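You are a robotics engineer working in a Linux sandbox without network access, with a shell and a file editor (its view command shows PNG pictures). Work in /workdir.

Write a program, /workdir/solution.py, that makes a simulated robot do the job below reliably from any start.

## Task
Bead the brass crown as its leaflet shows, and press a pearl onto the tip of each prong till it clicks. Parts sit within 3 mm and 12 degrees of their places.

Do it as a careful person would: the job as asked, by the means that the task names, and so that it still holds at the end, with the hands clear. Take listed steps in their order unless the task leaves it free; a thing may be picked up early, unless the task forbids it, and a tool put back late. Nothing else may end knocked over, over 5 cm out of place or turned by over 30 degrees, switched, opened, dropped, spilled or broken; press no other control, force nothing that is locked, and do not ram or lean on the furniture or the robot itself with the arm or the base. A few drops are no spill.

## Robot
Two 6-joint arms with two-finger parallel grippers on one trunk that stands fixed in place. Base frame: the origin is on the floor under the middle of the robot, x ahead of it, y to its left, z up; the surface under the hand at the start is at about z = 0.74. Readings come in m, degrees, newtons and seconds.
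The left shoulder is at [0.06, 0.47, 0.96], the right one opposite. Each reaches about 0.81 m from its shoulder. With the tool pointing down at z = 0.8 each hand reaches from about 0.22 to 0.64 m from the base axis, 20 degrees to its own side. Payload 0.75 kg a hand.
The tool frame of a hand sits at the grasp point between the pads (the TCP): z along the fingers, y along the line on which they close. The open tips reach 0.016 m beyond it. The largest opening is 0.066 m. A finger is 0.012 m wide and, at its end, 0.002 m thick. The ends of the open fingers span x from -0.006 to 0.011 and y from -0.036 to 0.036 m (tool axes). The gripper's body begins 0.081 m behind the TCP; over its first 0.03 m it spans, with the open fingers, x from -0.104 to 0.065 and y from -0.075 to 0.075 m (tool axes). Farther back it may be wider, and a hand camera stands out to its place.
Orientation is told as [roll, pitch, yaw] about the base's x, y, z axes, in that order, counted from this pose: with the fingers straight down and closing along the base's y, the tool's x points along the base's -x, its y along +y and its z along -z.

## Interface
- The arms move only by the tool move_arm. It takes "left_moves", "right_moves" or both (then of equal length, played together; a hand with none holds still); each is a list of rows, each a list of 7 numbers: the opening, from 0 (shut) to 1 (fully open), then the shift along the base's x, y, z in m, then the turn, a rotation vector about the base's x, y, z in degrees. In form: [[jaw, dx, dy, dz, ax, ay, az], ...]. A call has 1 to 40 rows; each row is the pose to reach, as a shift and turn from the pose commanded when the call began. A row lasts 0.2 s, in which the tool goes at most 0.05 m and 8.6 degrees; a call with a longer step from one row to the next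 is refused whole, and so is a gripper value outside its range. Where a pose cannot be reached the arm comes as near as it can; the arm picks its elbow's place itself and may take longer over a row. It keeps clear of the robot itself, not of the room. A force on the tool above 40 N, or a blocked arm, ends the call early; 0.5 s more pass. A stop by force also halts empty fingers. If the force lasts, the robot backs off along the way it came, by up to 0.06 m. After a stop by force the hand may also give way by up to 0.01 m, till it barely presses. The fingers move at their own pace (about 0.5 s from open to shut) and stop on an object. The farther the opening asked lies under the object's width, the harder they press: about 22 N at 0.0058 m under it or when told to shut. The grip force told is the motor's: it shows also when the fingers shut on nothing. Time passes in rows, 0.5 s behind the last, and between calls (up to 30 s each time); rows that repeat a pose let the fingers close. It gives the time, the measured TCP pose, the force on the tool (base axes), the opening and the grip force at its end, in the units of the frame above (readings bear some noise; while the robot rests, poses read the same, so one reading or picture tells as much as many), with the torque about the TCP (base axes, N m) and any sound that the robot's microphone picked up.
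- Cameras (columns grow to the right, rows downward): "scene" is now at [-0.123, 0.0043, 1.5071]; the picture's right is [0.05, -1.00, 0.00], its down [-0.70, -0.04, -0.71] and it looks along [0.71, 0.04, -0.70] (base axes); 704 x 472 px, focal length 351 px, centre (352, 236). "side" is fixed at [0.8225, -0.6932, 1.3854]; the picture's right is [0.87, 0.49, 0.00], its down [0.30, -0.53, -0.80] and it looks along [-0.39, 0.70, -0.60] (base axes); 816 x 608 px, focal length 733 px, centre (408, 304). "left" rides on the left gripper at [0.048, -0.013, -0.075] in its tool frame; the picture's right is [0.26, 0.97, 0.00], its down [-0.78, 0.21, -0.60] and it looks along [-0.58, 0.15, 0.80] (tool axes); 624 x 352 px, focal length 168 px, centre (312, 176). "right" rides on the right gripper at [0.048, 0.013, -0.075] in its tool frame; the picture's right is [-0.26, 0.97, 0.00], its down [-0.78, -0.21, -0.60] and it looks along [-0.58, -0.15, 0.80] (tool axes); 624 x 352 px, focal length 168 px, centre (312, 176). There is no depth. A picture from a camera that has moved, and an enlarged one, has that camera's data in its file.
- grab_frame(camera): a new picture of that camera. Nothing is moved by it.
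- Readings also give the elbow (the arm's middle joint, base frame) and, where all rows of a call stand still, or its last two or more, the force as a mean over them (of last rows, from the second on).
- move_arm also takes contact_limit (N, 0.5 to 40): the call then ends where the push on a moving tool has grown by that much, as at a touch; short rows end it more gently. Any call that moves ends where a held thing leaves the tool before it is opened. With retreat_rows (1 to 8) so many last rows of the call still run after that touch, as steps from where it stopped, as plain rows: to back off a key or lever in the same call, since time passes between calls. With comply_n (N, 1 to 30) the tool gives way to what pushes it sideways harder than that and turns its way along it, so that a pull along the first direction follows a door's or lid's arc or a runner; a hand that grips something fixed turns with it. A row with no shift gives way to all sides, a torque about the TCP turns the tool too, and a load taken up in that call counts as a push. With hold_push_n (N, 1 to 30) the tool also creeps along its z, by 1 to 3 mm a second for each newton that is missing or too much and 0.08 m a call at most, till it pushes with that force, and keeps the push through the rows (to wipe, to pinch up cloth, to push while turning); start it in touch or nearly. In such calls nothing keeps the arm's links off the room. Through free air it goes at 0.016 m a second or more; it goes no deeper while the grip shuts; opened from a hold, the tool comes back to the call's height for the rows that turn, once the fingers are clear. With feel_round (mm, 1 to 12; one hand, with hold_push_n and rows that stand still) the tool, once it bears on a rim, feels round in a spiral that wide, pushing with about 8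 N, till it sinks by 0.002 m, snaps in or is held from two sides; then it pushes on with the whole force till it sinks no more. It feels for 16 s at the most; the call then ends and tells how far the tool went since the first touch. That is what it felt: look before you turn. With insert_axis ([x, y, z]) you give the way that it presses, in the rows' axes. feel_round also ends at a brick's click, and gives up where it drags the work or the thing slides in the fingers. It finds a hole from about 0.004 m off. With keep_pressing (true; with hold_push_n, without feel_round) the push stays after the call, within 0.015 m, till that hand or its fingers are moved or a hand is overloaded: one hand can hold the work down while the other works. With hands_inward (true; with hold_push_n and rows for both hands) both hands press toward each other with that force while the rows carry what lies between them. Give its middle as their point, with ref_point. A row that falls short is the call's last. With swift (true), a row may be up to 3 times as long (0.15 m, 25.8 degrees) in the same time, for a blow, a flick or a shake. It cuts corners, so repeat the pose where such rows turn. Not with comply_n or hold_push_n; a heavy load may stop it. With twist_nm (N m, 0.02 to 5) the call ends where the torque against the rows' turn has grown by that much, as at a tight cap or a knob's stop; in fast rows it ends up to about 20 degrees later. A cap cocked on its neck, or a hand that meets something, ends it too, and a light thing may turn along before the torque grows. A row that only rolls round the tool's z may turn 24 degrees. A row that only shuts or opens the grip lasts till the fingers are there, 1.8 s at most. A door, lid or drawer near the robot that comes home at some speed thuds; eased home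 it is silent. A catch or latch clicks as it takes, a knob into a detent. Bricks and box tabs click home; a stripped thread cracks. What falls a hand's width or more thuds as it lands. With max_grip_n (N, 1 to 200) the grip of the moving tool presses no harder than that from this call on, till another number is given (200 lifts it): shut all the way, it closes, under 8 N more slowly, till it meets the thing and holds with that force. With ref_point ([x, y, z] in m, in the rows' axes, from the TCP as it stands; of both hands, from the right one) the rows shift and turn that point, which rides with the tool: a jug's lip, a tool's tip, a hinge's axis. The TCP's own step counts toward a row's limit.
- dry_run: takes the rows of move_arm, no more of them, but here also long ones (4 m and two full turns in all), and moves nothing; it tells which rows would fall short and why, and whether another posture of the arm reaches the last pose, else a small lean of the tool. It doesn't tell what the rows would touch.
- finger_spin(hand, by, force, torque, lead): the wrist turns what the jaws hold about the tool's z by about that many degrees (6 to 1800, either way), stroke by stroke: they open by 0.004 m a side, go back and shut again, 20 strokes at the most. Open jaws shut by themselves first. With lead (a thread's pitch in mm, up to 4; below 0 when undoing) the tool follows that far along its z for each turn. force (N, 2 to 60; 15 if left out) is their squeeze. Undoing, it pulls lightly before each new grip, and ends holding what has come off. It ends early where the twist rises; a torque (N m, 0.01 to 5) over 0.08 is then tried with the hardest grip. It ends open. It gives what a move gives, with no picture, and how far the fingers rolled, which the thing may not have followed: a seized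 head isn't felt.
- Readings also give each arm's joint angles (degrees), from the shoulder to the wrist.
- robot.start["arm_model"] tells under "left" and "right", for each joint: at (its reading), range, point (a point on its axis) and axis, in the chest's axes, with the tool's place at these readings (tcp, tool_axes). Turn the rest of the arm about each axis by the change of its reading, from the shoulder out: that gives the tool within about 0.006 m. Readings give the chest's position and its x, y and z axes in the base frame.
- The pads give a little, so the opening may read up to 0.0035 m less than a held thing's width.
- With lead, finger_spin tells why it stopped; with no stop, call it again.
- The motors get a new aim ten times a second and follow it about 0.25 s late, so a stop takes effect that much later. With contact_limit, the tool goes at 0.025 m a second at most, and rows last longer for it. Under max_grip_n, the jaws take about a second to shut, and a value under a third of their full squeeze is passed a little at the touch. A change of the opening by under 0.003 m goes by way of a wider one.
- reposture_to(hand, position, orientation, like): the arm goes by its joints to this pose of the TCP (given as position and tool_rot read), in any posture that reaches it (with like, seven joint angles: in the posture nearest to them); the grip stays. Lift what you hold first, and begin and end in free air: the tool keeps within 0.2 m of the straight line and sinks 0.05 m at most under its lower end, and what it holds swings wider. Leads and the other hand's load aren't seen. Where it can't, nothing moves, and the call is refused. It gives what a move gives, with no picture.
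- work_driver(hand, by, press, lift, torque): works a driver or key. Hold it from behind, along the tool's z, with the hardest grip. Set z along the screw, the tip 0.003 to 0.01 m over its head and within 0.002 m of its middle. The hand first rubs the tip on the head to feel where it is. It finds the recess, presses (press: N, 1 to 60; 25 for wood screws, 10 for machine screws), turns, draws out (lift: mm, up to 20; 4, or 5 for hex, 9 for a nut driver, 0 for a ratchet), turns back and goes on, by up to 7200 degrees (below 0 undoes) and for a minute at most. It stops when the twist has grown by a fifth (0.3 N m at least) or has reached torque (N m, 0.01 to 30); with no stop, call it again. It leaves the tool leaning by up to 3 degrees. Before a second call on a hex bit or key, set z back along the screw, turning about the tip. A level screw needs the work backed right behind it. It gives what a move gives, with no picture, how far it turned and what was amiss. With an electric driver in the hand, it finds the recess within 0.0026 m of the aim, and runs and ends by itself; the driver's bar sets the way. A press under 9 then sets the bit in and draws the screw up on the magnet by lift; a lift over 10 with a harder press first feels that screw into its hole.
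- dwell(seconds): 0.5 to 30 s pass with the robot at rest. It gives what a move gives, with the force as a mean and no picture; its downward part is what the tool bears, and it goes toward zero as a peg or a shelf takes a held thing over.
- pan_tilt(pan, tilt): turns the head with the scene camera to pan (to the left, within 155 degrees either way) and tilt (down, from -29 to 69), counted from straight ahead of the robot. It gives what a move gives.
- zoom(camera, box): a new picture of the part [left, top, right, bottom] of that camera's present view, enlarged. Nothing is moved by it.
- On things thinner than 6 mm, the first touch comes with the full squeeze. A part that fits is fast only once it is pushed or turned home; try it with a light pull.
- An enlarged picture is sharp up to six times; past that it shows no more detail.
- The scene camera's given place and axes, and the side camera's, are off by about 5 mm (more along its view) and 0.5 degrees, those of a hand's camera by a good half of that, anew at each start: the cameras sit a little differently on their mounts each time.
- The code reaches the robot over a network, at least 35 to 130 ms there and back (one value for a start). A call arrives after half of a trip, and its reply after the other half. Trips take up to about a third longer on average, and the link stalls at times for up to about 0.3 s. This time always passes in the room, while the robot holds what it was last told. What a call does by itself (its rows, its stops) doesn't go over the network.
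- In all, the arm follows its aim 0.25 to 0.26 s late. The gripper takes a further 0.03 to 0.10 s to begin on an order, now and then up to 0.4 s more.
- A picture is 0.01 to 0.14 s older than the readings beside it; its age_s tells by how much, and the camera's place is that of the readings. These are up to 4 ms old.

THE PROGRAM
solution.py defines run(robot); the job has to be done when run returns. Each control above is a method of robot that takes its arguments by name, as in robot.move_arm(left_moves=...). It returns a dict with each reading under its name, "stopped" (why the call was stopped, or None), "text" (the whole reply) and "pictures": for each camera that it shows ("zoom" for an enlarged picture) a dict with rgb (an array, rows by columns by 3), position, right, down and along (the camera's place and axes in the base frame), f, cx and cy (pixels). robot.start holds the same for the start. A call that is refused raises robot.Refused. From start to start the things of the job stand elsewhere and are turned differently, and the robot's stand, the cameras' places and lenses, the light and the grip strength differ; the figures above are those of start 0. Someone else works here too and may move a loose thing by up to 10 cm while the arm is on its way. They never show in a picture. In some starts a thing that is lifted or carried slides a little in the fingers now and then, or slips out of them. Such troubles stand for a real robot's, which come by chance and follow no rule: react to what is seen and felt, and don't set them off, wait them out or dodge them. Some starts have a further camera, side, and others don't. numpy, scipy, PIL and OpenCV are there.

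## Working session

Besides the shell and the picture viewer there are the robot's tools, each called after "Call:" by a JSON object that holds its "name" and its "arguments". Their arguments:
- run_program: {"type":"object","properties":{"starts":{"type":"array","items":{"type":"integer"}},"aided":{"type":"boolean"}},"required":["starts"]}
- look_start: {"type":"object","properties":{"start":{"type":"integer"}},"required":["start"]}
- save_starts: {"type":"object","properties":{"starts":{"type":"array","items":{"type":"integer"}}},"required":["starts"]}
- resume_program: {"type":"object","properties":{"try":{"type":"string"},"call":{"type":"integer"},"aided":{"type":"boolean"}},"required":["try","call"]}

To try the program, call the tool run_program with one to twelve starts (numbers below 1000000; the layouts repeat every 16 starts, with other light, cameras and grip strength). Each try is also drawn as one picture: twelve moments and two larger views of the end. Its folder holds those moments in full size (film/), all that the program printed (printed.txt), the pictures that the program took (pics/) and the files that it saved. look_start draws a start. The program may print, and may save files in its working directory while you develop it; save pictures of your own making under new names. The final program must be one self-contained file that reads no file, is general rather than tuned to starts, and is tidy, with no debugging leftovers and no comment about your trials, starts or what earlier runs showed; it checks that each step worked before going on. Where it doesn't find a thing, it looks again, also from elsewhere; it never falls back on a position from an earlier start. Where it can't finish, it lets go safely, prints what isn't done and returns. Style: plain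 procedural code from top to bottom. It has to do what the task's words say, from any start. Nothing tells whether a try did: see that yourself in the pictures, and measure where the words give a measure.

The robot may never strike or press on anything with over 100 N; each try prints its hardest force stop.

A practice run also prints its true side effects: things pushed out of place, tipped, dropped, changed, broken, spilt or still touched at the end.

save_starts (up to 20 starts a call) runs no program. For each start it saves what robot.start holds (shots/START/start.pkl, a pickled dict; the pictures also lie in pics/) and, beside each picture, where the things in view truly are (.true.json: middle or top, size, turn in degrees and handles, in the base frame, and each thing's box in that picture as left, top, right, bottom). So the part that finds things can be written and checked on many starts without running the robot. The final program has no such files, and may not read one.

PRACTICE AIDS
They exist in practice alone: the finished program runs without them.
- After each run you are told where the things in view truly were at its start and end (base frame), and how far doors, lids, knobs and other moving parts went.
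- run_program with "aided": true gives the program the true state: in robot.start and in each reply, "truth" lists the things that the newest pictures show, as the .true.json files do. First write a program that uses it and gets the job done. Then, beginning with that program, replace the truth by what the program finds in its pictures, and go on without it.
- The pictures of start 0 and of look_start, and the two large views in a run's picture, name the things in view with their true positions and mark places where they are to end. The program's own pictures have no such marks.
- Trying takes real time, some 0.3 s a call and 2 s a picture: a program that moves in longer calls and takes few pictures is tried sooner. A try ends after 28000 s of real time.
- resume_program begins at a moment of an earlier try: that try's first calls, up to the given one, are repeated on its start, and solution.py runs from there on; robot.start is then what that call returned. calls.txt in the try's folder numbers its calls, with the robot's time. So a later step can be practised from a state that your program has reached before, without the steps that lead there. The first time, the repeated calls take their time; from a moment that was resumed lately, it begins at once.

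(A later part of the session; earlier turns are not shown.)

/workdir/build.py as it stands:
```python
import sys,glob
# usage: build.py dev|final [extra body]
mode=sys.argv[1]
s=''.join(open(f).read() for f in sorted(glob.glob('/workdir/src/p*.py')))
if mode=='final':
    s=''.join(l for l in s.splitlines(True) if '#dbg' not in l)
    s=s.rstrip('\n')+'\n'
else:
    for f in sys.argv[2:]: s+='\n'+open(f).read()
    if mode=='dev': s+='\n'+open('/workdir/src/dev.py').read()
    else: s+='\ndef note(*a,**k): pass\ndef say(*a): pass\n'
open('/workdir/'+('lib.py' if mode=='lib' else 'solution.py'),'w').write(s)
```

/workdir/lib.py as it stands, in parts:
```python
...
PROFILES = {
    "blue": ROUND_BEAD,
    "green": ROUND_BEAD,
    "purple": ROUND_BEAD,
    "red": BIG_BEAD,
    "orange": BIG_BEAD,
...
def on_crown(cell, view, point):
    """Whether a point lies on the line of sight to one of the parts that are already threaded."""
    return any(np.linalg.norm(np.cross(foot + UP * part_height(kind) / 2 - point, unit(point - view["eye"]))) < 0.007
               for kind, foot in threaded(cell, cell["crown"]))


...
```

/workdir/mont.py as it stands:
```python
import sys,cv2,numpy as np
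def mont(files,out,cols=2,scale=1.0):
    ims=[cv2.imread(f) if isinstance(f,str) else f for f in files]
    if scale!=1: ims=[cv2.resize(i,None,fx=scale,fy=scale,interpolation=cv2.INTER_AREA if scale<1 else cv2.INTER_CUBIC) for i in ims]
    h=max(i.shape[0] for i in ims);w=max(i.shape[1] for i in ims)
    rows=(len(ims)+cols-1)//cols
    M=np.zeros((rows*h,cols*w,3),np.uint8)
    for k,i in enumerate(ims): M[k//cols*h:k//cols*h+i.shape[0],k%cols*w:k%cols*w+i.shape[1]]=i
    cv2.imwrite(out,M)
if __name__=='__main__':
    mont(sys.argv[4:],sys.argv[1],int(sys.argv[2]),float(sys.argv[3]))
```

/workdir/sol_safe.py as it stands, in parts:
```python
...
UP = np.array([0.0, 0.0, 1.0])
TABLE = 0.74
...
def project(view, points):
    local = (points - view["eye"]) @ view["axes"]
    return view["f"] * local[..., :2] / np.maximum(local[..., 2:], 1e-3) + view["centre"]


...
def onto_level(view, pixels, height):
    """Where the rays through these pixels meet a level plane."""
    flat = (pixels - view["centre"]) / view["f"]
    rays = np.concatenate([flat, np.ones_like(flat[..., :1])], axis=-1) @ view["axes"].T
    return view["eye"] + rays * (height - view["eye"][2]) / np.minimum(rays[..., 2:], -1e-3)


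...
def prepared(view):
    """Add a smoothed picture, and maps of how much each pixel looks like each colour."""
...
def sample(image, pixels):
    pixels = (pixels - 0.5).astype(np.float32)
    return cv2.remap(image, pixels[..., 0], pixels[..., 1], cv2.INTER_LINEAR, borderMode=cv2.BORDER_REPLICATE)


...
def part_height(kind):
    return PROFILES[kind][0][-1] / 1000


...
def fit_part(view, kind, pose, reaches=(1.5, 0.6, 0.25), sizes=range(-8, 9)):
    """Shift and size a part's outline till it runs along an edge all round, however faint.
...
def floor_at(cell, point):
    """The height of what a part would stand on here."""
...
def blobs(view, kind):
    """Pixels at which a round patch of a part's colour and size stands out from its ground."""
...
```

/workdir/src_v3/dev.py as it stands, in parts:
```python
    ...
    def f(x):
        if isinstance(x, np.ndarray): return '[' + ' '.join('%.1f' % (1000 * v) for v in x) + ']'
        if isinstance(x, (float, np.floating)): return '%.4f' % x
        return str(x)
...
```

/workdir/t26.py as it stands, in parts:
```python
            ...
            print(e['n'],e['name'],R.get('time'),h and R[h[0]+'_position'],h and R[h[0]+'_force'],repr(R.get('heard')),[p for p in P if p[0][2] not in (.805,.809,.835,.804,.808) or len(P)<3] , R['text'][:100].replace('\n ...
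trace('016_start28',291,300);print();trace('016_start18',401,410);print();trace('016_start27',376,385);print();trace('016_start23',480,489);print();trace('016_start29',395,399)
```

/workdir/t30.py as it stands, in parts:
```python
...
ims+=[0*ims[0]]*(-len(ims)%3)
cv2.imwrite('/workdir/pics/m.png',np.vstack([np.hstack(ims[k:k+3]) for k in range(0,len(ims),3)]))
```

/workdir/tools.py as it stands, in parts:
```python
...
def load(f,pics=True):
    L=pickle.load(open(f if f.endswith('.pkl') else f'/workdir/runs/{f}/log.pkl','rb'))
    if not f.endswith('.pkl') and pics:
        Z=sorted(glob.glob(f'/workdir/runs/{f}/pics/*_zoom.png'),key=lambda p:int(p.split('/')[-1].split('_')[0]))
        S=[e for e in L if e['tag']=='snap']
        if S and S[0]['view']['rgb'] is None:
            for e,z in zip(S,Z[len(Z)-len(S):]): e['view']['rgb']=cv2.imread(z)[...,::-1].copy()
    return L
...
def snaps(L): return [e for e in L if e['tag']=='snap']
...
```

```bash
cd /workdir && for f in expA expB expC expD expE expF expG expH expJ; do echo "#### $f"; cat $f.py; done | cut -c1-200 | head -230; for r in 018_start5 019_start5 021_start10 023_start10 025_start5; do echo "== $r"; cut -c1-170 runs/$r/say.txt | tail -14; done
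```

```text
#### expA
def run(robot):
    cell=dict(robot=robot,arms={n:new_arm(robot.start,n) for n in SIDES})
    take_readings(cell,robot.start)
    for arm in cell['arms'].values(): anchor(cell,arm,rest_posture(arm))
    aim_head(cell);truth=robot.truth;note('truth',truth=truth)
    for y in(.38,0,-.38): snap(cell,'scene',[[.28,y-.2,.74],[.28,y+.2,.74],[.78,y-.2,.76],[.78,y+.2,.76]],0)
    v=snap(cell,'scene',[[.57,.0,.77]],.17)
    snap(cell,'scene',[[.72,0,.88]],.16)
    best=max((slide(v,crown_outline,None,(turn(2,np.radians(a)),np.array([.57,0,.78])),.13) for a in range(-24,25,4)),key=lambda x:x[1])
    crown,g,n=fit(v,crown_outline,None,best[0],3);c=onto_level(v,project(v,crown[1]),.78);pass
    note('crown',pose=crown,c=c)
    for arm in cell['arms'].values():
        calibrate_fingers(cell,arm)
        d=unit((c-shoulder(arm))*[1,1,0]);p=c-d*.09+UP*.075
        q=posture(arm,p,leaning(bearing(arm,p),35));move(cell,arm,[q])
        snap(cell,arm['name'],c+RING*np.c_[np.cos(np.arange(12)*.52),np.sin(np.arange(12)*.52),np.zeros(12)],.02)
        set_jaw(cell,arm,.5)
        done=['blue','red'] if robot.start['left_position'][0]*1e4%2<1 else ['green'];k=0
        for t in truth:
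            kind=t['name'].split()[0];p=np.array(t['centre']);p[2]=t['foot_top_z'][0]+.03
            if kind not in PROFILES or kind in done or np.linalg.norm((p-c)[:2])<.14 or k>=(4 if arm['side']>0 else 2): continue
            ax=leaning(bearing(arm,p),38);q=posture(arm,p,ax)
            if q is None or ((p-c)[:2]@d[:2]>0 ): continue
            if kind!='pearl': done.append(kind)
            k+=1
            up=lambda q:shifted(arm,q,UP*(.88-hand_pose(arm,q)[0][2]))
            move(cell,arm,[up(arm['now']),up(q),q])
            settle(cell,arm,p,hand_directions(arm),(.001,.0005,.001))
            snap(cell,arm['name'],t['centre'],.022);note('part',t=t)
        move(cell,arm,[shifted(arm,arm['now'],UP*(.88-hand_pose(arm,arm['now'])[0][2])),rest_posture(arm)])
#### expB
def run(robot):
    cell=dict(robot=robot,arms={n:new_arm(robot.start,n) for n in SIDES})
    take_readings(cell,robot.start)
    for arm in cell['arms'].values(): anchor(cell,arm,rest_posture(arm))
    arm=cell['arms']['left'];rng=np.random.default_rng(0)
    set_jaw(cell,arm,.5)
    for what,p,look in(('bead',np.array([.465,.237,.775]),np.array([.465,.237,.747])),('crown',np.array([.525,.0,.825]),np.array([.525,.0,.79]))):
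        q=posture(arm,p,leaning(bearing(arm,p),50 if what=='bead' else 40))
        up=lambda q:shifted(arm,q,UP*(.88-hand_pose(arm,q)[0][2]))
        move(cell,arm,[up(arm['now']),up(q),q])
        for k in range(12):
            move(cell,arm,[q+np.array([0,0,0,.5,.4,0])*rng.choice([-1,1],6)])
            a=arm['now'];snap(cell,'left',look,.022 if what=='bead' else .035)
            take_readings(cell,robot.dwell(seconds=.5));b=arm['now']
            take_readings(cell,robot.dwell(seconds=.5));note('rec',what=what,a=a,b=b,c=arm['now'],aim=arm['aim'])
#### expC
def tr(cell,kind,p):
    T=[t for t in cell['robot'].truth or [] if t['name'].split()[0]==kind]
    if not T: return None
    t=min(T,key=lambda t:np.linalg.norm(np.array(t['centre'])-p));return t['centre'],t['tilt'],t['foot_top_z']
def find_part(cell, arm, kind, foot, reach, turn_=0.5):
    view = snap(cell, arm["name"], foot + UP*part_height(kind)/2, reach + part_radius(kind)+.004)
    hide_hand(view, arm)
    pose, _ = slide(view, part_outline, kind, (np.eye(3), foot), reach)
    pose, good, seen = fit(view, part_outline, kind, pose, turn_)
    toe,ax=hand_pose(arm,arm['now'])
    note('partfit',kind=kind,pose=pose,good=good,seen=seen)
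    print('  see',kind,good,seen,'d',(pose[1]-foot)*1000,'rel',hand_directions(arm)@(pose[1]-toe)*1000,'tilt',np.degrees(np.arccos(pose[0][2,2])).round(1),tr(cell,kind,foot))
    return pose if good > 0.5*seen else None
def at(arm,z): return shifted(arm,arm['now'],UP*(z-hand_pose(arm,arm['now'])[0][2]))
def line(arm,shift,n=3): return [shifted(arm,arm['now'],shift*(k+1)/n) for k in range(n)]
def glide(cell,arm,shift,pace=.004,jaw=None):
    n=int(np.linalg.norm(shift)/pace)+1
    path=[arm['now']]+line(arm,shift,n)
    way=np.sign(path[-1]-path[0])*(np.abs(path[-1]-path[0])>.02)
    return play(cell,arm,[q+lead(arm,q,way) for q in path+path[-1:]],jaw)
def pick(cell,arm,kind,foot,tilt):
    p=foot+UP*.04;q=posture(arm,p,leaning(bearing(arm,p),tilt))
    move(cell,arm,[at(arm,.88),shifted(arm,q,UP*(.88-p[2])),q],.5)
    s=find_part(cell,arm,kind,foot,.022)
    if s is None: return None
    foot=s[1]
    move(cell,arm,[shifted(arm,arm['now'],foot+UP*.03-hand_pose(arm,arm['now'])[0]),shifted(arm,arm['now'],foot+UP*.005-hand_pose(arm,arm['now'])[0])],pace=.012)
    s=find_part(cell,arm,kind,foot,.005)
    if s is None: return None
    foot=s[1]
    settle(cell,arm,foot+UP*.0015,hand_directions(arm),(.001,.0005,.0008))
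    toe,ax=hand_pose(arm,arm['now']);print('  before grip',hand_directions(arm)@(foot-toe)*1000)
    set_jaw(cell,arm,0,4)
    print('  gap',arm['gap'],cell['reply'][arm['name']+'_grip_force'],tr(cell,kind,foot))
    up=ax.T@UP
    glide(cell,arm,UP*.03)
    toe,ax=hand_pose(arm,arm['now'])
    s=find_part(cell,arm,kind,toe-UP*.0015,.005)
    return None if s is None else ax.T@(s[1]-toe)
def crown_view(cell,arm,kind,held,crown,reach):
    toe,ax=hand_pose(arm,arm['now'])
    view=snap(cell,arm['name'],np.vstack([crown[1]+CUPS@crown[0].T-UP*.01,toe]),.015)
    hide_hand(view,arm)
    pose,good,seen=fit(view,part_outline,kind,(np.eye(3),toe+ax@held),.5)
    hide(view,part_body(kind)+pose[1])
    for k,kd,z in cell['placed']: hide(view,part_body(kd)*1.1+crown[1]+crown[0]@CUPS[k]+UP*z)
    c=find_crown(view,crown,reach)
    print('  crown',None if c is None else ((c[1]-crown[1])*1000,np.degrees(spin_between(cell['crown'][0],c[0]))),'held',good,seen,hand_directions(arm)@(pose[1]-toe-ax@held)*1000)
    return c,pose[1]
def place(cell,arm,kind,held,k,tilt,off):
    crown=cell['crown'];tip=crown[1]+crown[0]@CUPS[k]+UP*PRONG_LENGTHS[k]
    p=tip+UP*.012;q=posture(arm,p,leaning(bearing(arm,p),tilt))
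    move(cell,arm,[at(arm,.88),shifted(arm,q,UP*(.88-p[2])),q])
    crown,b=crown_view(cell,arm,kind,held,crown,.012)
    if crown is None: return
    tip=crown[1]+crown[0]@(CUPS[k]+UP*PRONG_LENGTHS[k])
    toe,ax=hand_pose(arm,arm['now'])
    s=find_part(cell,arm,kind,toe+ax@held,.005)
    if s is not None: held=ax.T@(s[1]-toe)
    D=hand_directions(arm)
    settle(cell,arm,tip+UP*.003-ax@held+D.T@off,D,(.0005,.0005,.0012))
    toe,ax=hand_pose(arm,arm['now']);print('  aligned',D@(toe+ax@held-tip)*1000,tr(cell,kind,tip))
    glide(cell,arm,-UP*.008,.002)
    toe,ax=hand_pose(arm,arm['now']);print('  down',D@(toe+ax@held-tip)*1000,cell['reply'][arm['name']+'_force'],tr(cell,kind,tip))
    c,b=crown_view(cell,arm,kind,held,crown,.004)
    if c is not None: print('  seen',D@(b-c[1]-c[0]@(CUPS[k]+UP*PRONG_LENGTHS[k]))*1000)
    z=sum(part_height(kd) for kk,kd,_ in cell['placed'] if kk==k)
    if kind=='pearl':
        for j in range(5):
            arm_way=np.array([0,1,0,0,0,0.])
            play(cell,arm,[arm['aim']+arm_way*.25*i for i in (1,2,2)])
            toe,ax=hand_pose(arm,arm['now']);r=cell['reply'];print('  press',D@(toe+ax@held-tip)*1000,r[arm['name']+'_force'],tr(cell,kind,tip),{a:r[a] for a in r if 'sound' in a or 'hear' in a},[l fo
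    else:
        toe,ax=hand_pose(arm,arm['now'])
        glide(cell,arm,UP*(tip[2]-PRONG_LENGTHS[k]+z+.002-(toe+ax@held)[2]),.003)
        toe,ax=hand_pose(arm,arm['now']);print('  low',D@(toe+ax@held-tip)*1000,cell['reply'][arm['name']+'_force'],tr(cell,kind,tip))
        cell['placed'].append((k,kind,z))
    set_jaw(cell,arm,(2*part_radius(kind)+.007)/FULL_GAP,4)
    print('  released',tr(cell,kind,tip))
    move(cell,arm,[shifted(arm,arm['now'],-ax[:,2]*.02+UP*.01)],pace=.008)
    snap(cell,arm['name'],tip-UP*.01,.03);print('  end',tr(cell,kind,tip))
def run(robot):
    cell=dict(robot=robot,arms={n:new_arm(robot.start,n) for n in SIDES},placed=[])
    take_readings(cell,robot.start)
    for arm in cell['arms'].values():
        anchor(cell,arm,posture(arm,np.array([.33,.3*arm['side'],.93]),leaning(-25*arm['side'],15)));calibrate_fingers(cell,arm);move(cell,arm,[rest_posture(arm)])
    aim_head(cell);truth=robot.truth;note('truth',truth=truth)
    print(calibrate_head(cell),cell['crown'][1]);c=cell['crown'][1]
    for arm in cell['arms'].values():
        print(calibrate_hand(cell,arm),arm['toe']-TOE)
        todo=[3,2,1,0] if arm['side']>0 else [4,5,6]
        kinds=('blue','green','red','yellow') if arm['side']>0 else ('pearl',)
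        for t in truth:
            kind=t['name'].split()[0];p=np.array(t['centre']);p[2]=t['foot_top_z'][0]
            if kind not in kinds or not todo or np.linalg.norm((p-c)[:2])<.135 or p[0]>.63 or p[1]*arm['side']<0: continue
            if min(np.linalg.norm(np.array(u['centre'])-t['centre']) for u in truth if u is not t)<.042: continue
            k=todo[0];tip=c+CUPS[k]+UP*.01
            tilt=next((a for a in range(38,60,2) if posture(arm,tip+.015*unit(tip-shoulder(arm)),leaning(bearing(arm,tip),a)) is not None),None)
            if posture(arm,p,leaning(bearing(arm,p),tilt)) is None: continue
            print(arm['name'],kind,p,'prong',k,'tilt',tilt,'call',robot.n)
            held=pick(cell,arm,kind,p,tilt)
            if held is None: set_jaw(cell,arm,.5);continue
            place(cell,arm,kind,held,todo.pop(0),tilt,np.zeros(3))
        move(cell,arm,[at(arm,.89),rest_posture(arm)])
    snap(cell,'scene',c,.1)
#### expD

def pry_off(cell, arm, pin):
    ahead, across, _ = hand_directions(arm)
    way = 1 if pin @ across > 0 else -1
    toe, axes = hand_pose(arm, arm["now"])
    pivot = toe - way * across * (arm["gap"] / 2 + 0.0015)
    path = [arm["now"]]
    for angle, height in [(0, -0.003), (0, -0.006)] + [(a, -0.006) for a in range(3, 31, 3)] + [(30, -0.006)] * 2:
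        roll = spin(way * np.radians(angle) * ahead)
        path.append(posture_near(arm, path[-1], pivot + height * UP + roll @ (toe - pivot), roll @ axes))
    way_ = np.sign(path[-1] - path[0])
    play(cell, arm, [q + lead(arm, q, way_) for q in path[1:]])
    say("rolled", np.degrees(spin_between(axes, hand_pose(arm, arm["now"])[1])) / 1000, toe_of(arm) - toe, "gap", arm["gap"], cell["reply"][arm["name"] + "_force"])
    look(cell, arm)
    glide(cell, arm, 0.012 * UP, 0.003)
    say("up", toe_of(arm) - toe)
    move(cell, arm, [posture_near(arm, arm["now"], toe + 0.018 * UP, axes)], pace=0.005)
    say("level", toe_of(arm) - toe, "gap", arm["gap"])


def look(cell, arm):
    snap(cell, arm["name"], toe_of(arm), 0.09)
    snap(cell, "scene", cell["trays"]["left"][1], 0.13)


def run(robot):
    cell = dict(robot=robot, arms={name: new_arm(robot.start, name) for name in SIDES},
                stacks=[[] for _ in CUPS], busy=None, heard="", failed=[])
    take_readings(cell, robot.start)
    get_ready(cell)
    part = next(p for p in cell["parts"] if p["kind"] in ("red", "green", "blue") and pin_under(cell, p) is not None)
    pin = pin_under(cell, part)
    plan = plan_relay(cell, part, cell["arms"]["left"])
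    grip = plan["take"]; arm = grip["arm"]
    say("pin", pin, part["kind"], part["foot"], grip["tilt"], grip["heading"])
    foot = reach_for(cell, part, grip)
    z = toe_of(arm)[2]
    glide(cell, arm, -0.005 * UP, 0.002)
    say("touch", toe_of(arm)[2] - z)
    set_jaw(cell, arm, 0, rows=4)
    say("gap", arm["gap"])
    look(cell, arm)
    z = toe_of(arm)[2]
    glide(cell, arm, 0.012 * UP, 0.003)
    say("lift", toe_of(arm)[2] - z)
    look(cell, arm)
    glide(cell, arm, -UP * (toe_of(arm)[2] - z + 0.002), 0.002)
    say("down", toe_of(arm)[2] - z)
    pry_off(cell, arm, pin)
    look(cell, arm)
    z = toe_of(arm)[2]
    glide(cell, arm, 0.012 * UP, 0.003)
    say("lift", toe_of(arm)[2] - z)
    look(cell, arm)
    if toe_of(arm)[2] - z > 0.008:
        cell["parts"] = [p for p in cell["parts"] if p is not part]
        set_down(cell, part, plan["leave"])
        look(cell, arm)
#### expE

STIFFNESS = np.array([43, 265, 227, 10.4, 37, 10.4])
def pushing(arm, joints, force):
    return np.degrees(np.degrees(chain(arm, joints)[2][:3]).T @ force / STIFFNESS)

def tell(cell, tag, arm, toe):
    t = [t for t in cell["robot"].truth or [] if t["name"].startswith("red")]
    t = min(t, key=lambda t: np.linalg.norm(np.array(t["centre"]) - toe), default={})
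    say(tag, toe_of(arm) - toe, "gap", arm["gap"], t.get("centre"), t.get("tilt"), t.get("foot_top_z"), cell["reply"].get(arm["name"] + "_force"))

def look(cell, arm, scene=False):
    snap(cell, arm["name"], toe_of(arm), 0.045)
    if scene: snap(cell, "scene", cell["trays"]["left"][1], 0.13)

def run(robot):
    global grip_offset
    cell = dict(robot=robot, arms={name: new_arm(robot.start, name) for name in SIDES},
== 018_start5
  14 roll -5 [-1.8 -0.3 -0.9] gap 0.0182 [0.526, 0.255, 0.756] tilt 5 yaw 59.0000 [0.745, 0.766] [13.8, -6.4, 4.6]
  16 roll 5 [-2.3 0.3 -1.7] gap 0.0176 [0.526, 0.255, 0.756] tilt 5 yaw 59.0000 [0.745, 0.766] [-9.3, 5.1, 14.7]
  19 roll 15 [-2.8 0.3 -0.9] gap 0.0183 [0.526, 0.255, 0.756] tilt 7 yaw 59.0000 [0.745, 0.767] [-9.0, 6.4, 17.4]
  22 open [-1.1 3.1 1.6] gap 0.0328 [0.526, 0.253, 0.756] tilt 8 yaw 56.0000 [0.745, 0.767] [-3.3, 1.7, 2.5]
  25 grip [-0.5 -1.4 0.7] gap 0.0188 [0.526, 0.255, 0.756] tilt 7 yaw 58.0000 [0.745, 0.767] [9.3, -3.2, 1.1]
  27 roll -5 [-1.4 -0.6 -0.2] gap 0.0182 [0.526, 0.255, 0.756] tilt 8 yaw 59.0000 [0.745, 0.767] [14.2, -6.4, 4.7]
  29 roll 5 [-2.0 -0.1 -1.4] gap 0.0178 [0.526, 0.255, 0.756] tilt 8 yaw 59.0000 [0.745, 0.767] [-3.8, 2.6, 14.7]
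  32 roll 15 [-2.6 -0.0 -1.1] gap 0.0175 [0.526, 0.255, 0.756] tilt 10 yaw 59.0000 [0.745, 0.767] [-7.0, 5.7, 17.0]
  35 open [-0.5 2.6 1.5] gap 0.0323 [0.508, 0.253, 0.756] tilt 85 yaw 173.0000 [0.743, 0.768] [0.1, 0.2, 3.0]
  39 grip [-0.5 -0.0 -0.6] gap 0.0001 [0.506, 0.252, 0.755] tilt 90 yaw 172.0000 [0.742, 0.768] [-0.8, 0.7, -0.1]
  41 roll -5 [-3.0 4.8 -4.1] gap 0.0001 [0.506, 0.252, 0.755] tilt 90 yaw 172.0000 [0.742, 0.768] [11.1, -3.7, 3.1]
  43 roll 5 [-3.7 4.4 -3.5] gap 0.0001 [0.506, 0.25, 0.755] tilt 90 yaw 174.0000 [0.742, 0.769] [-11.1, 7.6, 14.8]
  46 roll 15 [-1.9 4.5 -3.1] gap 0.0001 [0.507, 0.248, 0.755] tilt 90 yaw 175.0000 [0.742, 0.768] [-7.5, 6.9, 15.4]
  49 open [2.1 9.4 1.7] gap 0.0325 [0.504, 0.239, 0.755] tilt 90 yaw 168.0000 [0.743, 0.767] [-5.9, 5.5, 5.3]
== 019_start5
   8 see red [1.8 -0.3 0.9]
  12 before grip [1.1 -0.3 0.8]
  14 grip [-0.3 0.2 0.1] gap 0.0176 [0.526, 0.257, 0.756] tilt 0 yaw 54.0000 [0.747, 0.766] [-2.2, 1.6, -0.1]
  14 None
  16 back [-1.4 -0.8 -0.5] gap 0.0198 [0.525, 0.256, 0.757] tilt 9 yaw 57.0000 [0.746, 0.768] [-10.3, 3.1, 8.6]
  19 forth [-4.7 0.3 1.0] gap 0.0179 [0.523, 0.256, 0.756] tilt 4 yaw 53.0000 [0.746, 0.766] [-8.4, 6.9, 10.4]
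  21 back [-1.0 -0.9 -0.3] gap 0.0201 [0.525, 0.257, 0.757] tilt 8 yaw 62.0000 [0.746, 0.768] [-10.3, 2.3, 10.8]
  24 forth [-4.7 -0.2 1.0] gap 0.0185 [0.523, 0.255, 0.756] tilt 4 yaw 63.0000 [0.746, 0.766] [-8.6, 7.2, 10.6]
  26 back [-0.1 -1.1 -0.7] gap 0.0193 [0.525, 0.257, 0.759] tilt 19 yaw 45.0000 [0.747, 0.771] [-11.3, 2.9, 9.4]
  29 forth [-5.4 -0.6 1.1] gap 0.0172 [0.521, 0.254, 0.758] tilt 13 yaw 47.0000 [0.746, 0.77] [-10.3, 7.2, 10.8]
  31 back [0.0 -0.5 -0.5] gap 0.0185 [0.526, 0.258, 0.76] tilt 15 yaw 45.0000 [0.748, 0.772] [-10.6, 2.2, 7.4]
  34 forth [-4.8 -1.0 1.2] gap 0.0174 [0.521, 0.253, 0.76] tilt 22 yaw 47.0000 [0.746, 0.774] [-6.5, 6.1, 8.4]
  37 middle [-1.5 0.8 -0.4] gap 0.0172 [0.524, 0.257, 0.76] tilt 10 yaw 46.0000 [0.748, 0.771] [1.0, -0.9, -4.4]
  40 lift [-3.4 1.6 11.8] gap 0.0172 [0.523, 0.258, 0.772] tilt 10 yaw 46.0000 [0.761, 0.783] [2.1, -0.4, -7.6]
== 021_start10
   0 pin [-6.1 -4.9 -6.0] red [621.1 268.9 746.0] 4 -51.1684 -19.7219
   2 see red [2.6 -4.2 -29.5]
   4 see red [1.1 1.6 -18.6]
   6 see red [0.4 0.3 -1.1]
  10 before grip [1.9 0.4 1.4]
  12 grip [0.2 0.2 0.1] gap 0.0173 [0.619, 0.272, 0.756] tilt 3 yaw -89.0000 [0.746, 0.767] [16.1, -6.0, -0.2]
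  12 None
== 023_start10
   9 grip [-0.1 -0.1 -0.0] gap 0.0177 [0.619, 0.271, 0.757] tilt 3 yaw -87.0000 [0.746, 0.767] [-4.4, 0.7, -0.1]
   9 None
  11 back [-1.6 4.5 -4.0] gap 0.0179 [0.616, 0.271, 0.758] tilt 19 yaw -85.0000 [0.744, 0.771] [13.1, -3.5, 0.0]
  14 forth [-2.5 1.4 1.5] gap 0.0180 [0.617, 0.274, 0.756] tilt 5 yaw -85.0000 [0.745, 0.766] [-15.5, 1.1, 21.5]
  16 back [-1.0 5.5 -4.1] gap 0.0184 [0.615, 0.273, 0.758] tilt 19 yaw -73.0000 [0.745, 0.771] [11.4, -3.3, -1.1]
  19 forth [-0.8 3.3 1.7] gap 0.0181 [0.618, 0.277, 0.757] tilt 13 yaw -75.0000 [0.745, 0.769] [-12.1, 1.2, 19.7]
  21 back [-1.0 5.3 -4.2] gap 0.0187 [0.615, 0.273, 0.758] tilt 19 yaw -74.0000 [0.746, 0.771] [11.4, -3.1, 0.5]
  24 forth [-0.9 3.5 1.7] gap 0.0175 [0.618, 0.277, 0.757] tilt 13 yaw -75.0000 [0.745, 0.769] [-11.0, 1.0, 20.4]
  26 back [-1.5 5.6 -3.8] gap 0.0187 [0.614, 0.273, 0.758] tilt 18 yaw -74.0000 [0.746, 0.771] [12.7, -3.2, -0.6]
  29 forth [-0.8 3.2 1.8] gap 0.0179 [0.619, 0.276, 0.757] tilt 13 yaw -76.0000 [0.745, 0.769] [-12.9, 0.4, 20.4]
  31 back [-0.9 4.8 -4.0] gap 0.0186 [0.615, 0.273, 0.758] tilt 18 yaw -74.0000 [0.746, 0.771] [12.9, -3.8, 0.2]
  34 forth [-1.3 3.8 1.6] gap 0.0179 [0.618, 0.277, 0.757] tilt 13 yaw -75.0000 [0.745, 0.769] [-12.5, 1.5, 19.8]
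  37 middle [-1.6 2.0 -2.7] gap 0.0179 [0.617, 0.275, 0.757] tilt 2 yaw -74.0000 [0.747, 0.766] [16.0, -2.6, -7.8]
  40 lift [-5.8 3.7 6.7] gap 0.0179 [0.613, 0.276, 0.766] tilt 1 yaw -74.0000 [0.756, 0.776] [6.0, -1.6, -7.7]
== 025_start5
  12 grip [-0.3 0.3 0.0] gap 0.0172 [0.527, 0.256, 0.756] tilt 0 yaw 53.0000 [0.747, 0.766] [-3.5, 2.0, 0.0]
  12 None
  14 back [-1.0 1.5 -2.3] gap 0.0180 [0.524, 0.257, 0.756] tilt 3 yaw 54.0000 [0.746, 0.766] [12.7, -5.9, 3.2]
  17 forth [-0.4 -1.1 0.3] gap 0.0183 [0.527, 0.256, 0.756] tilt 5 yaw 61.0000 [0.746, 0.767] [-12.2, 7.7, 17.7]
  19 back [-2.2 0.9 -1.1] gap 0.0175 [0.524, 0.257, 0.759] tilt 9 yaw 55.0000 [0.748, 0.77] [9.8, -5.7, 7.7]
  22 forth [-0.5 -1.4 0.4] gap 0.0179 [0.529, 0.256, 0.757] tilt 10 yaw 61.0000 [0.746, 0.769] [-9.6, 7.6, 17.1]
  24 back [-2.1 0.1 -1.2] gap 0.0173 [0.525, 0.258, 0.76] tilt 14 yaw 54.0000 [0.747, 0.772] [10.9, -4.6, 7.4]
  27 forth [-1.1 -2.6 0.5] gap 0.0175 [0.529, 0.257, 0.758] tilt 18 yaw 62.0000 [0.746, 0.771] [-12.1, 6.3, 15.8]
  29 back [-4.1 -0.3 -2.5] gap 0.0171 [0.524, 0.26, 0.76] tilt 22 yaw 51.0000 [0.746, 0.774] [10.3, -6.1, 4.6]
  32 forth [-3.5 -5.0 0.5] gap 0.0171 [0.528, 0.254, 0.761] tilt 16 yaw 55.0000 [0.749, 0.773] [-12.1, 6.2, 16.8]
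  34 back [-5.3 -2.1 -2.7] gap 0.0171 [0.522, 0.258, 0.761] tilt 15 yaw 54.0000 [0.749, 0.773] [7.5, -3.7, 6.3]
  37 forth [-3.4 -5.3 0.1] gap 0.0171 [0.528, 0.254, 0.761] tilt 16 yaw 55.0000 [0.749, 0.773] [-11.3, 6.0, 17.5]
  40 middle [-2.8 -3.0 -2.5] gap 0.0171 [0.527, 0.257, 0.76] tilt 3 yaw 54.0000 [0.75, 0.77] [14.0, -8.3, -4.6]
  43 lift [-5.5 -3.0 8.0] gap 0.0171 [0.525, 0.257, 0.77] tilt 4 yaw 55.0000 [0.76, 0.78] [1.1, -0.3, -8.6]
```

```bash
cd /workdir && cat > t31.py <<'E'
from tools import *
import sys
L=load('016_start27');p=np.array([0.66,-0.27,0.747]);ims=[]
for e in L:
    if e['tag']=='survey':
        print(' '.join('%s%d'%(q['kind'][:2],100*q['score']) for q in e['parts']))
        print([ (q['foot'].round(3),round(q['score'],2)) for q in e['parts'] if np.linalg.norm(q['foot'][:2]-p[:2])<.03], [(q['kind'],q['foot'].round(3),round(q['score'],2)) for q in e['parts'] if q['score']<.5])
for e in snaps(L):
    if e['name']!='scene': continue
    v=e['view'];px=project(v,p);h,w=v['rgb'].shape[:2]
    if 30<px[0]<w-30 and 30<px[1]<h-30 and len(ims)<8:
        x,y=px.astype(int);im=cv2.resize(np.ascontiguousarray(v['rgb'][y-30:y+30,x-30:x+30,::-1]),(300,300),interpolation=cv2.INTER_CUBIC)
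        cv2.putText(im,'%d f%d'%(e['n'],v['f']),(5,20),0,.6,(0,0,255),2);ims.append(im)
print(len(ims));ims+=[0*ims[0]]*(8-len(ims))
cv2.imwrite('pics/m.png',np.vstack([np.hstack(ims[:4]),np.hstack(ims[4:])]))
E
python3 t31.py
```

```text
pe86 pe85 pe80 pe80 pe78 pe77 gr73 bl73 pu71 gr70 re67 or66 bl64 re63 gr59 ye59 re59
[] []
pe86 pe85 pe80 pe80 pe77 pe76 pu70 or67 re66 ye60
[] []
pe85 pe85 pe80 pe80 pe77 pe77 pu72 or66 ye58 pe50 ye37
[(array([ 0.663, -0.271,  0.74 ]), np.float64(0.5))] [('yellow', array([ 0.489, -0.064,  0.764]), np.float64(0.38))]
pe85 pe85 pe80 pe80 pe77 pe76 pu73 or68
[] []
pu72 or69 ye38 ye38
[] [('yellow', array([ 0.489, -0.063,  0.764]), np.float64(0.38)), ('yellow', array([ 0.49 , -0.037,  0.764]), np.float64(0.38))]
pu72 or68 pe63 ye37
[(array([ 0.661, -0.271,  0.74 ]), np.float64(0.63))] [('yellow', array([ 0.49 , -0.037,  0.764]), np.float64(0.38))]
pu73 or68 ye41
[] [('yellow', array([ 0.489, -0.063,  0.764]), np.float64(0.41))]
8
```

View /workdir/pics/m.png

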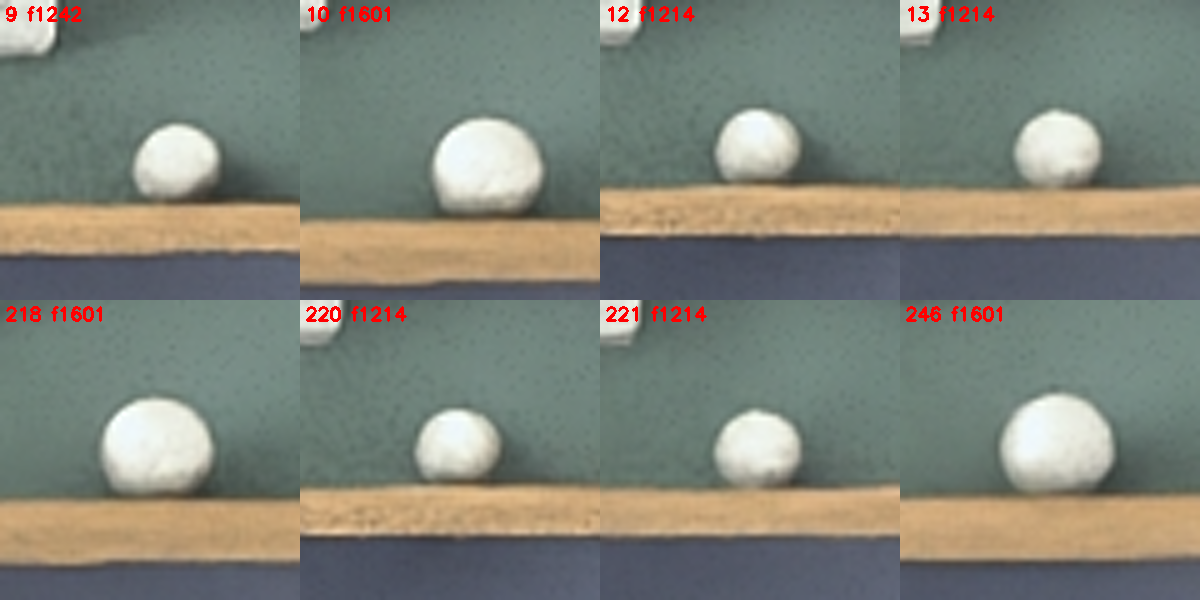

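```bash
cd /workdir && cat > t32.py <<'E'
from tools import *
import sys
L=load('016_start27');p=np.array([0.662,-0.271,0.747]);S=[]
for e in L:
    if e['tag']=='snap': S.append(e)
    if e['tag']=='survey':
        cell=dict(e,stacks=[[] for _ in range(7)])
        for s in S[-2:]:
            view=prepared(s['view']);kind='pearl';half=UP*part_height(kind)/2
            px=project(view,p);B=blobs(view,kind);d=np.linalg.norm(B-px,axis=1);i=d.argmin()
            pixel=B[i];guess=onto_level(view,pixel,TABLE+.003+half[2]);level=floor_at(cell,guess)+half[2]
            pose,share=fit_part(view,kind,(np.eye(3),onto_level(view,pixel,level)-half),(3,1))
            pixel=project(view,pose[1]+half);middle=onto_level(view,pixel,level)
            size=np.linalg.norm(middle-view['eye'])/np.linalg.norm(pose[1]+half-view['eye'])
            inner = pixel + np.array([[[0, 0], [3, 3], [-3, 3], [3, -3], [-3, -3], [0, 5], [5, 0], [-5, 0]]])
            print(s['n'],len(B),i,'%.1f'%d[i],'level',level,'share %.2f size %.2f white %.2f'%(share,size,np.median(sample(view['maps']['white'],inner))),middle, cell['stand'])
E
python3 t32.py
```

```text
12 40 2 4.5 level 0.74699 share 0.61 size 0.85 white 1.00 [ 0.6628 -0.2711  0.747 ] [ 0.5673 -0.0529  0.782 ]
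13 40 3 4.7 level 0.74699 share 0.62 size 0.85 white 1.00 [ 0.6627 -0.2714  0.747 ] [ 0.5673 -0.0529  0.782 ]
220 40 2 4.5 level 0.74699 share 0.65 size 0.85 white 1.00 [ 0.6629 -0.2711  0.747 ] [ 0.5673 -0.0529  0.782 ]
221 40 2 4.8 level 0.74699 share 0.61 size 0.84 white 1.00 [ 0.6629 -0.2714  0.747 ] [ 0.5673 -0.0529  0.782 ]
248 40 2 4.5 level 0.74699 share 0.66 size 0.86 white 1.00 [ 0.6628 -0.2711  0.747 ] [ 0.5673 -0.0529  0.782 ]
249 40 2 5.1 level 0.74699 share 0.60 size 0.84 white 1.00 [ 0.6628 -0.2714  0.747 ] [ 0.5673 -0.0529  0.782 ]
292 40 2 4.4 level 0.74699 share 0.65 size 0.84 white 1.00 [ 0.663  -0.2711  0.747 ] [ 0.5673 -0.0529  0.782 ]
293 40 2 4.8 level 0.74699 share 0.61 size 0.84 white 1.00 [ 0.6628 -0.2713  0.747 ] [ 0.5673 -0.0529  0.782 ]
460 40 7 4.5 level 0.74699 share 0.61 size 0.84 white 1.00 [ 0.663  -0.2711  0.747 ] [ 0.5673 -0.0529  0.782 ]
461 37 1 4.7 level 0.74699 share 0.62 size 0.85 white 1.00 [ 0.6627 -0.2715  0.747 ] [ 0.5673 -0.0529  0.782 ]
464 40 7 4.5 level 0.74699 share 0.62 size 0.85 white 1.00 [ 0.663  -0.2711  0.747 ] [ 0.5673 -0.0529  0.782 ]
465 40 1 4.8 level 0.74699 share 0.63 size 0.84 white 1.00 [ 0.6628 -0.2712  0.747 ] [ 0.5673 -0.0529  0.782 ]
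507 40 18 16.0 level 0.75299 share 0.45 size 0.68 white 0.03 [ 0.6396 -0.2553  0.753 ] [ 0.5673 -0.0529  0.782 ]
508 40 14 18.7 level 0.75299 share 0.38 size 0.62 white 0.07 [ 0.6391 -0.2787  0.753 ] [ 0.5673 -0.0529  0.782 ]
```

```bash
cd /workdir && grep -h -c SETBACK runs/01[1-6]*/say.txt | tr '\n' ' '; echo; grep -B3 SETBACK runs/01[3-6]*/say.txt 2>/dev/null | cut -c1-150 | head -40; cat > t33.py <<'E'
# survey regression: candidates vs truth on logged pictures
from tools import *
import lib,sys
from multiprocessing import Pool
def cands(cell,view,kind,R):
    half=UP*part_height(kind)/2;out=[]
    for pixel in blobs(view,kind):
        guess=onto_level(view,pixel,TABLE+.003+half[2])
        if not (0.22<guess[0]<cell['stand'][0]+.165 and abs(guess[1])<.6): continue
        level=floor_at(cell,guess)+half[2]
        pose,share=fit_part(view,kind,(np.eye(3),onto_level(view,pixel,level)-half),R)
        pixel=project(view,pose[1]+half);middle=onto_level(view,pixel,level)
        size=np.linalg.norm(middle-view['eye'])/np.linalg.norm(pose[1]+half-view['eye'])
        inner = pixel + np.array([[[0, 0], [3, 3], [-3, 3], [3, -3], [-3, -3], [0, 5], [5, 0], [-5, 0]]])
        sc=share*np.median(sample(view['maps']['white' if kind=='pearl' else kind],inner))-abs(np.log(size))
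        if sc>.15 and not on_crown(cell,view,middle): out.append((kind,middle,sc))
    return out
def one(r):
    L=load(r);S=[];stacks=[[] for _ in range(7)];res=[];P=None;k=0
    for e in L:
        if e['tag']=='snap': S.append(e)
        if e['tag']=='say' and 'SETBACK' in e['text'] and P: stacks[P].pop() if P is not None and stacks[P] else 0
        if e['tag']=='plan':
            P=e['plan'].get('prong')
            if P is not None: stacks[P].append(e['plan']['part']['kind'])
        if e['tag']=='survey':
            k+=1
            if k not in (1,3,4): continue
            cell=dict(e,stacks=stacks);T={(t['name'].split()[0],tuple(t['centre'])) for s in S[-3:] for t in s['truth'] or [] if t['name'].split()[0] in PROFILES and t['centre'][2]<.775}
            if not T: continue
            V=[prepared(s['view']) for s in S[-3:]]
            for R in RS:
                C=[c for v in V for kind in PROFILES for c in cands(cell,v,kind,R)];K=[]
                for c in sorted(C,key=lambda c:-c[2]):
                    if all(np.linalg.norm(c[1]-o[1])>.012 for o in K): K.append(c)
                for kind,p in T:
                    m=[c for c in K if c[0]==kind and np.linalg.norm(c[1]-p)<.018]
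                    res.append((R,r,k,'T',kind,m[0][2] if m else 0,p))
                    if m: K=[c for c in K if c is not m[0]]
                for c in K: res.append((R,r,k,'F',c[0],c[2],tuple((c[1]-cell['stand']).round(3))))
    return res
RS=[(3,1),(4,2,1),(3,3,1)]
if __name__=='__main__':
    runs=[p.split('/')[-1] for p in sorted(glob.glob('runs/016_*')+glob.glob('runs/015_*')+glob.glob('runs/014_*'))]
    with Pool(2) as p: res=sum(p.map(one,runs,1),[])
    pickle.dump(res,open('sv.pkl','wb'))
    for R in RS:
        print(R)
        for kind in PROFILES:
            t=sorted(round(float(x[5]),2) for x in res if x[0]==R and x[3]=='T' and x[4]==kind);f=sorted((round(float(x[5]),2) for x in res if x[0]==R and x[3]=='F' and x[4]==kind),reverse=True)
            print('  ',kind,len(t),t[:7],'| false',len(f),f[:8])
E
python3 build.py lib && time python3 t33.py
```

```text
9 2 9 3 0 0 0 0 1 2 0 1 0 2 1 1 2 0 1 0 
runs/014_start0/say.txt-left_joint angles: [49.9, 49.1, 0.0, 58.3, -0.2, 36.4, 1.7]
runs/014_start0/say.txt-left_elbow: [0.2297, 0.2628, 1.1109]
runs/014_start0/say.txt-right_posi
runs/014_start0/say.txt: 218 SETBACK 1 1.7245
--
runs/014_start0/say.txt- 220 NOT SEEN 2 red 0.0000
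runs/014_start0/say.txt- 223 survey pe86 pe86 pe82 pe81 pe81 pe81 pe80 pu62 re59 ye58 or52 pe41
runs/014_start0/say.txt- 223 PLAN left red [472.8 28.6 740.0] 3 tilt 34 room 0.0050 0.0092
runs/014_start0/say.txt: 225 SETBACK 2 1.9116
--
runs/014_start0/say.txt- 227 NOT SEEN 2 red 0.0000
runs/014_start0/say.txt- 230 survey pe86 pe86 pe82 pe82 pe81 pe81 pe79 pu61 re61 ye58 or53 pe43
runs/014_start0/say.txt- 230 PLAN right red [472.7 24.2 740.0] 3 tilt 38 room 0.0058 0.0092
runs/014_start0/say.txt: 232 SETBACK 3 1.9233
--
runs/014_start0/say.txt- 234 NOT SEEN 2 red 0.0000
runs/014_start0/say.txt- 237 survey pe86 pe86 pe83 pe82 pe81 pe81 pe79 pu64 ye58 re52 or51 pe43
runs/014_start0/say.txt- 237 PLAN left red [470.5 27.1 740.0] 3 tilt 38 room 0.0065 0.0088
runs/014_start0/say.txt: 239 SETBACK 4 2.2621
--
runs/014_start0/say.txt-left_joint angles: [-1.1, -21.9, 0.0, 130.6, 0.0, 68.2, 0.6]
runs/014_start0/say.txt-left_elbow: [0.0022, 0.4677, 1.2621]
runs/014_start0/say.txt-right_position
runs/014_start0/say.txt: 260 SETBACK 5 1.5814
--
runs/014_start0/say.txt- 275 before grip [0.6 -0.2 1.9]
runs/014_start0/say.txt- 276 gap 0.0182
runs/014_start0/say.txt- 282 lowered 0.0009
runs/014_start0/say.txt: 284 SETBACK 6 1.0382
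runs/014_start0/say.txt- 290 survey pe86 pe86 pe82 pe81 pe81 pe78 gr61 pu61 ye59 re58 bl57 or52 re49 pe43
runs/014_start0/say.txt- 290 PLAN right red [454.4 -90.4 740.0] 3 tilt 38 room 0.0084 0.0096
runs/014_start0/say.txt: 292 SETBACK 7 1.1385
--
runs/014_start0/say.txt- 315 lowered -0.0076
runs/014_start0/say.txt- 316 lowered -0.0046
runs/014_start0/say.txt- 317 lowered -0.0017
runs/014_start0/say.txt: 319 SETBACK 8 1.2367
--
runs/014_start0/say.txt- 336 lowered -0.0055
runs/014_start0/say.txt- 337 lowered -0.0039
Still running in the background as job /tmp/bash_jobs.1000/952b0475375f (pid 7885).
```

```bash
cd /workdir && for r in runs/016_*; do grep -B2 SETBACK $r/say.txt | cut -c1-130 | sed "s/^/${r: -2} /"; done; nproc; ps aux --sort=-%cpu | head -4 | cut -c1-150
```

```text
17   13 survey pe87 pe84 pe81 pe80 pe80 pe79 pe78 gr74 pu71 bl70 re68 or66 gr65 re64 gr64 bl57 ye52 re50
17   18 PLAN left green [483.5 357.7 740.0] 3 tilt 38 room 0.0275 0.0045
17   20 SETBACK 1 -1.8493
18   42 see green [1.1 0.6 -2.5]
18   46 before grip [-1.5 1.1 -2.8]
18   46 SETBACK 1 -0.9824
18 --
18  326 see pearl [-1.7 -4.3 -2.1]
18  330 before grip [-1.6 -1.9 -0.3]
18  330 SETBACK 2 -0.6639
20  232 survey pe84 pe82 pe81 pe81 pe80 pe77 pe75 re63 pu62 or58 ye56
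20  232 PLAN left red [623.1 295.1 746.0] 3 tilt 38 room 0.0037 0.0077
20  234 SETBACK 1 0.6316
23  190 see green [-2.2 0.8 -3.6]
23  194 before grip [-0.8 0.5 -2.9]
23  194 SETBACK 1 30.6366
23 --
23  404 see pearl [-1.3 -1.4 -1.6]
23  408 before grip [-0.9 -1.2 -1.5]
23  408 SETBACK 2 -0.0939
24  384 pressed snap [-9.0, -5.2, 5.7]
24  386 PLAN right pearl [612.6 -129.8 740.0] [415.0 -105.0 740.0] tilt 28 room 0.0041 0.0443
24  388 SETBACK 1 5.3873
25  254 see yellow [0.0 0.9 -2.0]
25  258 before grip [-1.2 1.4 -0.6]
25  258 SETBACK 1 7.7763
27  453 lowered [0.5 -0.0 -6.4] held [-0.3 -0.1 1.0]
27  454 pressed snap [-6.9, 6.8, 4.5]
27  456 SETBACK 1 inf
27  461 survey pu72 or69 ye38 ye38
27  461 SETBACK 2 inf
29  398 pressed snap [2.3, -1.5, 6.5]
29  400 PLAN right pearl [527.4 -245.0 746.0] [415.0 -105.0 740.0] tilt 22 room 0.0030 0.0249
29  403 SETBACK 1 7.3456
2
USER       PID %CPU %MEM    VSZ   RSS TTY      STAT START   TIME COMMAND
agent     7922  3.8  0.0   5680  2844 ?        S    02:38   0:00 bash /dev/fd/3
```

```bash
cd /workdir && python3 t16.py 016_start17 18 27 green | cut -c1-150 | grep -v "^   crown" | head -30; python3 t16.py 016_start20 232 240 red | cut -c1-150 | head -24;  python3 t16.py 016_start24 386 394 pearl | cut -c1-150 | head -30; python3 t16.py 016_start29 400 408 pearl | cut -c1-150 | head -30
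```

```text
18 zoom left t0.0  
        green [0.461, 0.233, 0.747] tilt 0
        green [0.625, 0.233, 0.753] tilt 0
        green [0.489, 0.352, 0.747] tilt 0
   >> PLAN left green [483.5 357.7 740.0] 3 tilt 38 room 0.0275 0.0045
   travel 0.78
19 move left t51.0 rows22 p[486.9 362.6 790.8] F[-4.4, 2.9, 5.8] g31.9  
        green [0.564, 0.31, 0.747] tilt 0
20 zoom left t0.0  
   locate share 0.03 like 0.03 [0.4868 0.3413 0.7664] [  3.4 -16.4  26.4]
   >> SETBACK 1 -1.8493
   travel 0.78
21 move left t55.6 rows18 p[306.8 474.4 959.3] F[8.0, 0.9, -2.4] g31.9  
22 zoom scene t0.0  
23 zoom scene t0.0  
24 zoom scene t0.0  
25 zoom scene t0.0  
   >> survey pe87 pe83 pe81 pe81 pe80 pe79 pe79 bl71 pu70 re67 gr66 gr66 or65 gr65 re64 ye57 bl54 re51
   >> PLAN left green [456.4 238.7 740.0] 3 tilt 38 room 0.0112 0.0044
   travel 0.78
26 move left t71.5 rows20 p[459.8 242.9 788. ] F[-5.4, 3.2, 5.6] g31.9  
27 zoom left t0.0  
   locate share 0.54 like 0.95 [0.4602 0.239  0.7386] [ 3.8  0.2 -1.4]
   >> see green [2.8 2.2 -33.7]
232 zoom scene t0.0  
        red [0.623, 0.293, 0.755] tilt 0
        red [0.5, 0.015, 0.791] tilt 0
        red [0.499, 0.084, 0.791] tilt 0
   >> survey pe84 pe82 pe81 pe81 pe80 pe77 pe75 re63 pu62 or58 ye56
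   >> PLAN left red [623.1 295.1 746.0] 3 tilt 38 room 0.0037 0.0077
   travel 0.78
233 move left t442.9 rows21 p[621.1 300.3 794.6] F[-10.0, 4.1, 4.5] g34.8  
        red [0.561, 0.276, 0.755] tilt 0
234 zoom left t0.0  
   locate share 0.07 like 0.00 [0.6211 0.2634 0.721 ] [ -1.6 -29.1 -25.8]
   >> SETBACK 1 0.6316
   travel 0.78
235 move left t448.1 rows21 p[305.  477.8 962.1] F[9.7, -0.1, -0.6] g34.8  
236 zoom scene t0.0  
   crown [0.5676 0.0518 0.7829] 0.85 357
237 zoom scene t0.0  
238 zoom scene t0.0  
239 zoom scene t0.0  
   >> survey pe83 pe82 pe82 pe81 pe79 pe79 pe73 pu66 re66 or59 ye57
   >> PLAN left red [561.2 278.2 746.0] 3 tilt 38 room 0.0050 0.0078
   travel 0.78
240 move left t461.8 rows19 p[555.7 281.6 794.8] F[-7.5, 3.4, 4.9] g34.8  
386 move right t692.0 rows7 p[550.1 -94.2 832.1] F[13.5, 10.1, -6.0] g23.3  
        pearl [0.491, -0.003, 0.835] tilt 0
        pearl [0.558, -0.076, 0.805] tilt 0
        pearl [0.61, -0.189, 0.753] tilt 0
        pearl [0.501, -0.037, 0.809] tilt 0
        pearl [0.524, -0.064, 0.805] tilt 0
        pearl [0.498, -0.342, 0.753] tilt 0
        pearl [0.616, -0.131, 0.747] tilt 0
   >> PLAN right pearl [612.6 -129.8 740.0] [415.0 -105.0 740.0] tilt 28 room 0.0041 0.0443
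   travel 0.8300000000000001
387 move right t699.0 rows15 p[ 616.9 -142.4  782.8] F[1.5, 1.0, 4.4] g31.5  
        pearl [0.565, -0.137, 0.747] tilt 0
388 zoom right t0.0  
   locate share 0.08 like 0.77 [ 0.6108 -0.1525  0.7454] [ -1.6 -22.7   5.2]
   >> SETBACK 1 5.3873
   travel 0.78
389 move right t705.6 rows28 p[ 301.9 -482.6  958.3] F[8.6, -0.5, -0.9] g31.5  
390 zoom scene t0.0  
   crown [ 0.5656 -0.0006  0.7811] 0.81 337
391 zoom scene t0.0  
392 zoom scene t0.0  
393 zoom scene t0.0  
   >> survey pe79 pe77 pe75 pu63 or52
   >> PLAN right pearl [562.9 -136.4 740.0] [415.0 -105.0 740.0] tilt 22 room 0.0047 0.0530
   travel 0.78
394 move right t724.3 rows27 p[ 569.1 -144.   781.5] F[-2.0, -1.2, 4.3] g31.5  
400 move left t741.1 rows7 p[540.5  25.9 840.8] F[9.6, -10.1, -7.2] g23.4  
        pearl [0.498, -0.08, 0.809] tilt 0
        pearl [0.561, 0.026, 0.805] tilt 0
        pearl [0.52, -0.108, 0.805] tilt 0
        pearl [0.529, -0.242, 0.753] tilt 0
        pearl [0.551, -0.124, 0.805] tilt 0
        pearl [0.492, -0.045, 0.835] tilt 0
        pearl [0.548, -0.183, 0.753] tilt 0
   >> PLAN right pearl [527.4 -245.0 746.0] [415.0 -105.0 740.0] tilt 22 room 0.0030 0.0249
   travel 0.78
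401 move left t749.0 rows26 p[306.3 459.9 963.5] F[8.8, -1.8, 1.2] g23.4  
   travel 0.78
402 move right t754.1 rows22 p[ 529.3 -245.3  797.6] F[-6.7, -4.0, 2.0] g31.0  
        pearl [0.538, -0.305, 0.753] tilt 0
403 zoom right t0.0  
   locate share 0.09 like 0.04 [ 0.5096 -0.2444  0.7474] [-18.1  -0.2   1.9]
   >> SETBACK 1 7.3456
   travel 0.78
404 move right t759.5 rows22 p[ 308.9 -470.   966. ] F[8.3, 0.0, 0.0] g31.0  
405 zoom scene t0.0  
   crown [ 0.5667 -0.0525  0.7827] 0.85 317
406 zoom scene t0.0  
407 zoom scene t0.0  
408 zoom scene t0.0  
   >> survey pe85 pe84 pu61 or60
   >> PLAN right pearl [536.1 -307.5 746.0] [380.0 -140.0 740.0] tilt 28 room 0.0065 0.0443
   travel 0.78
```

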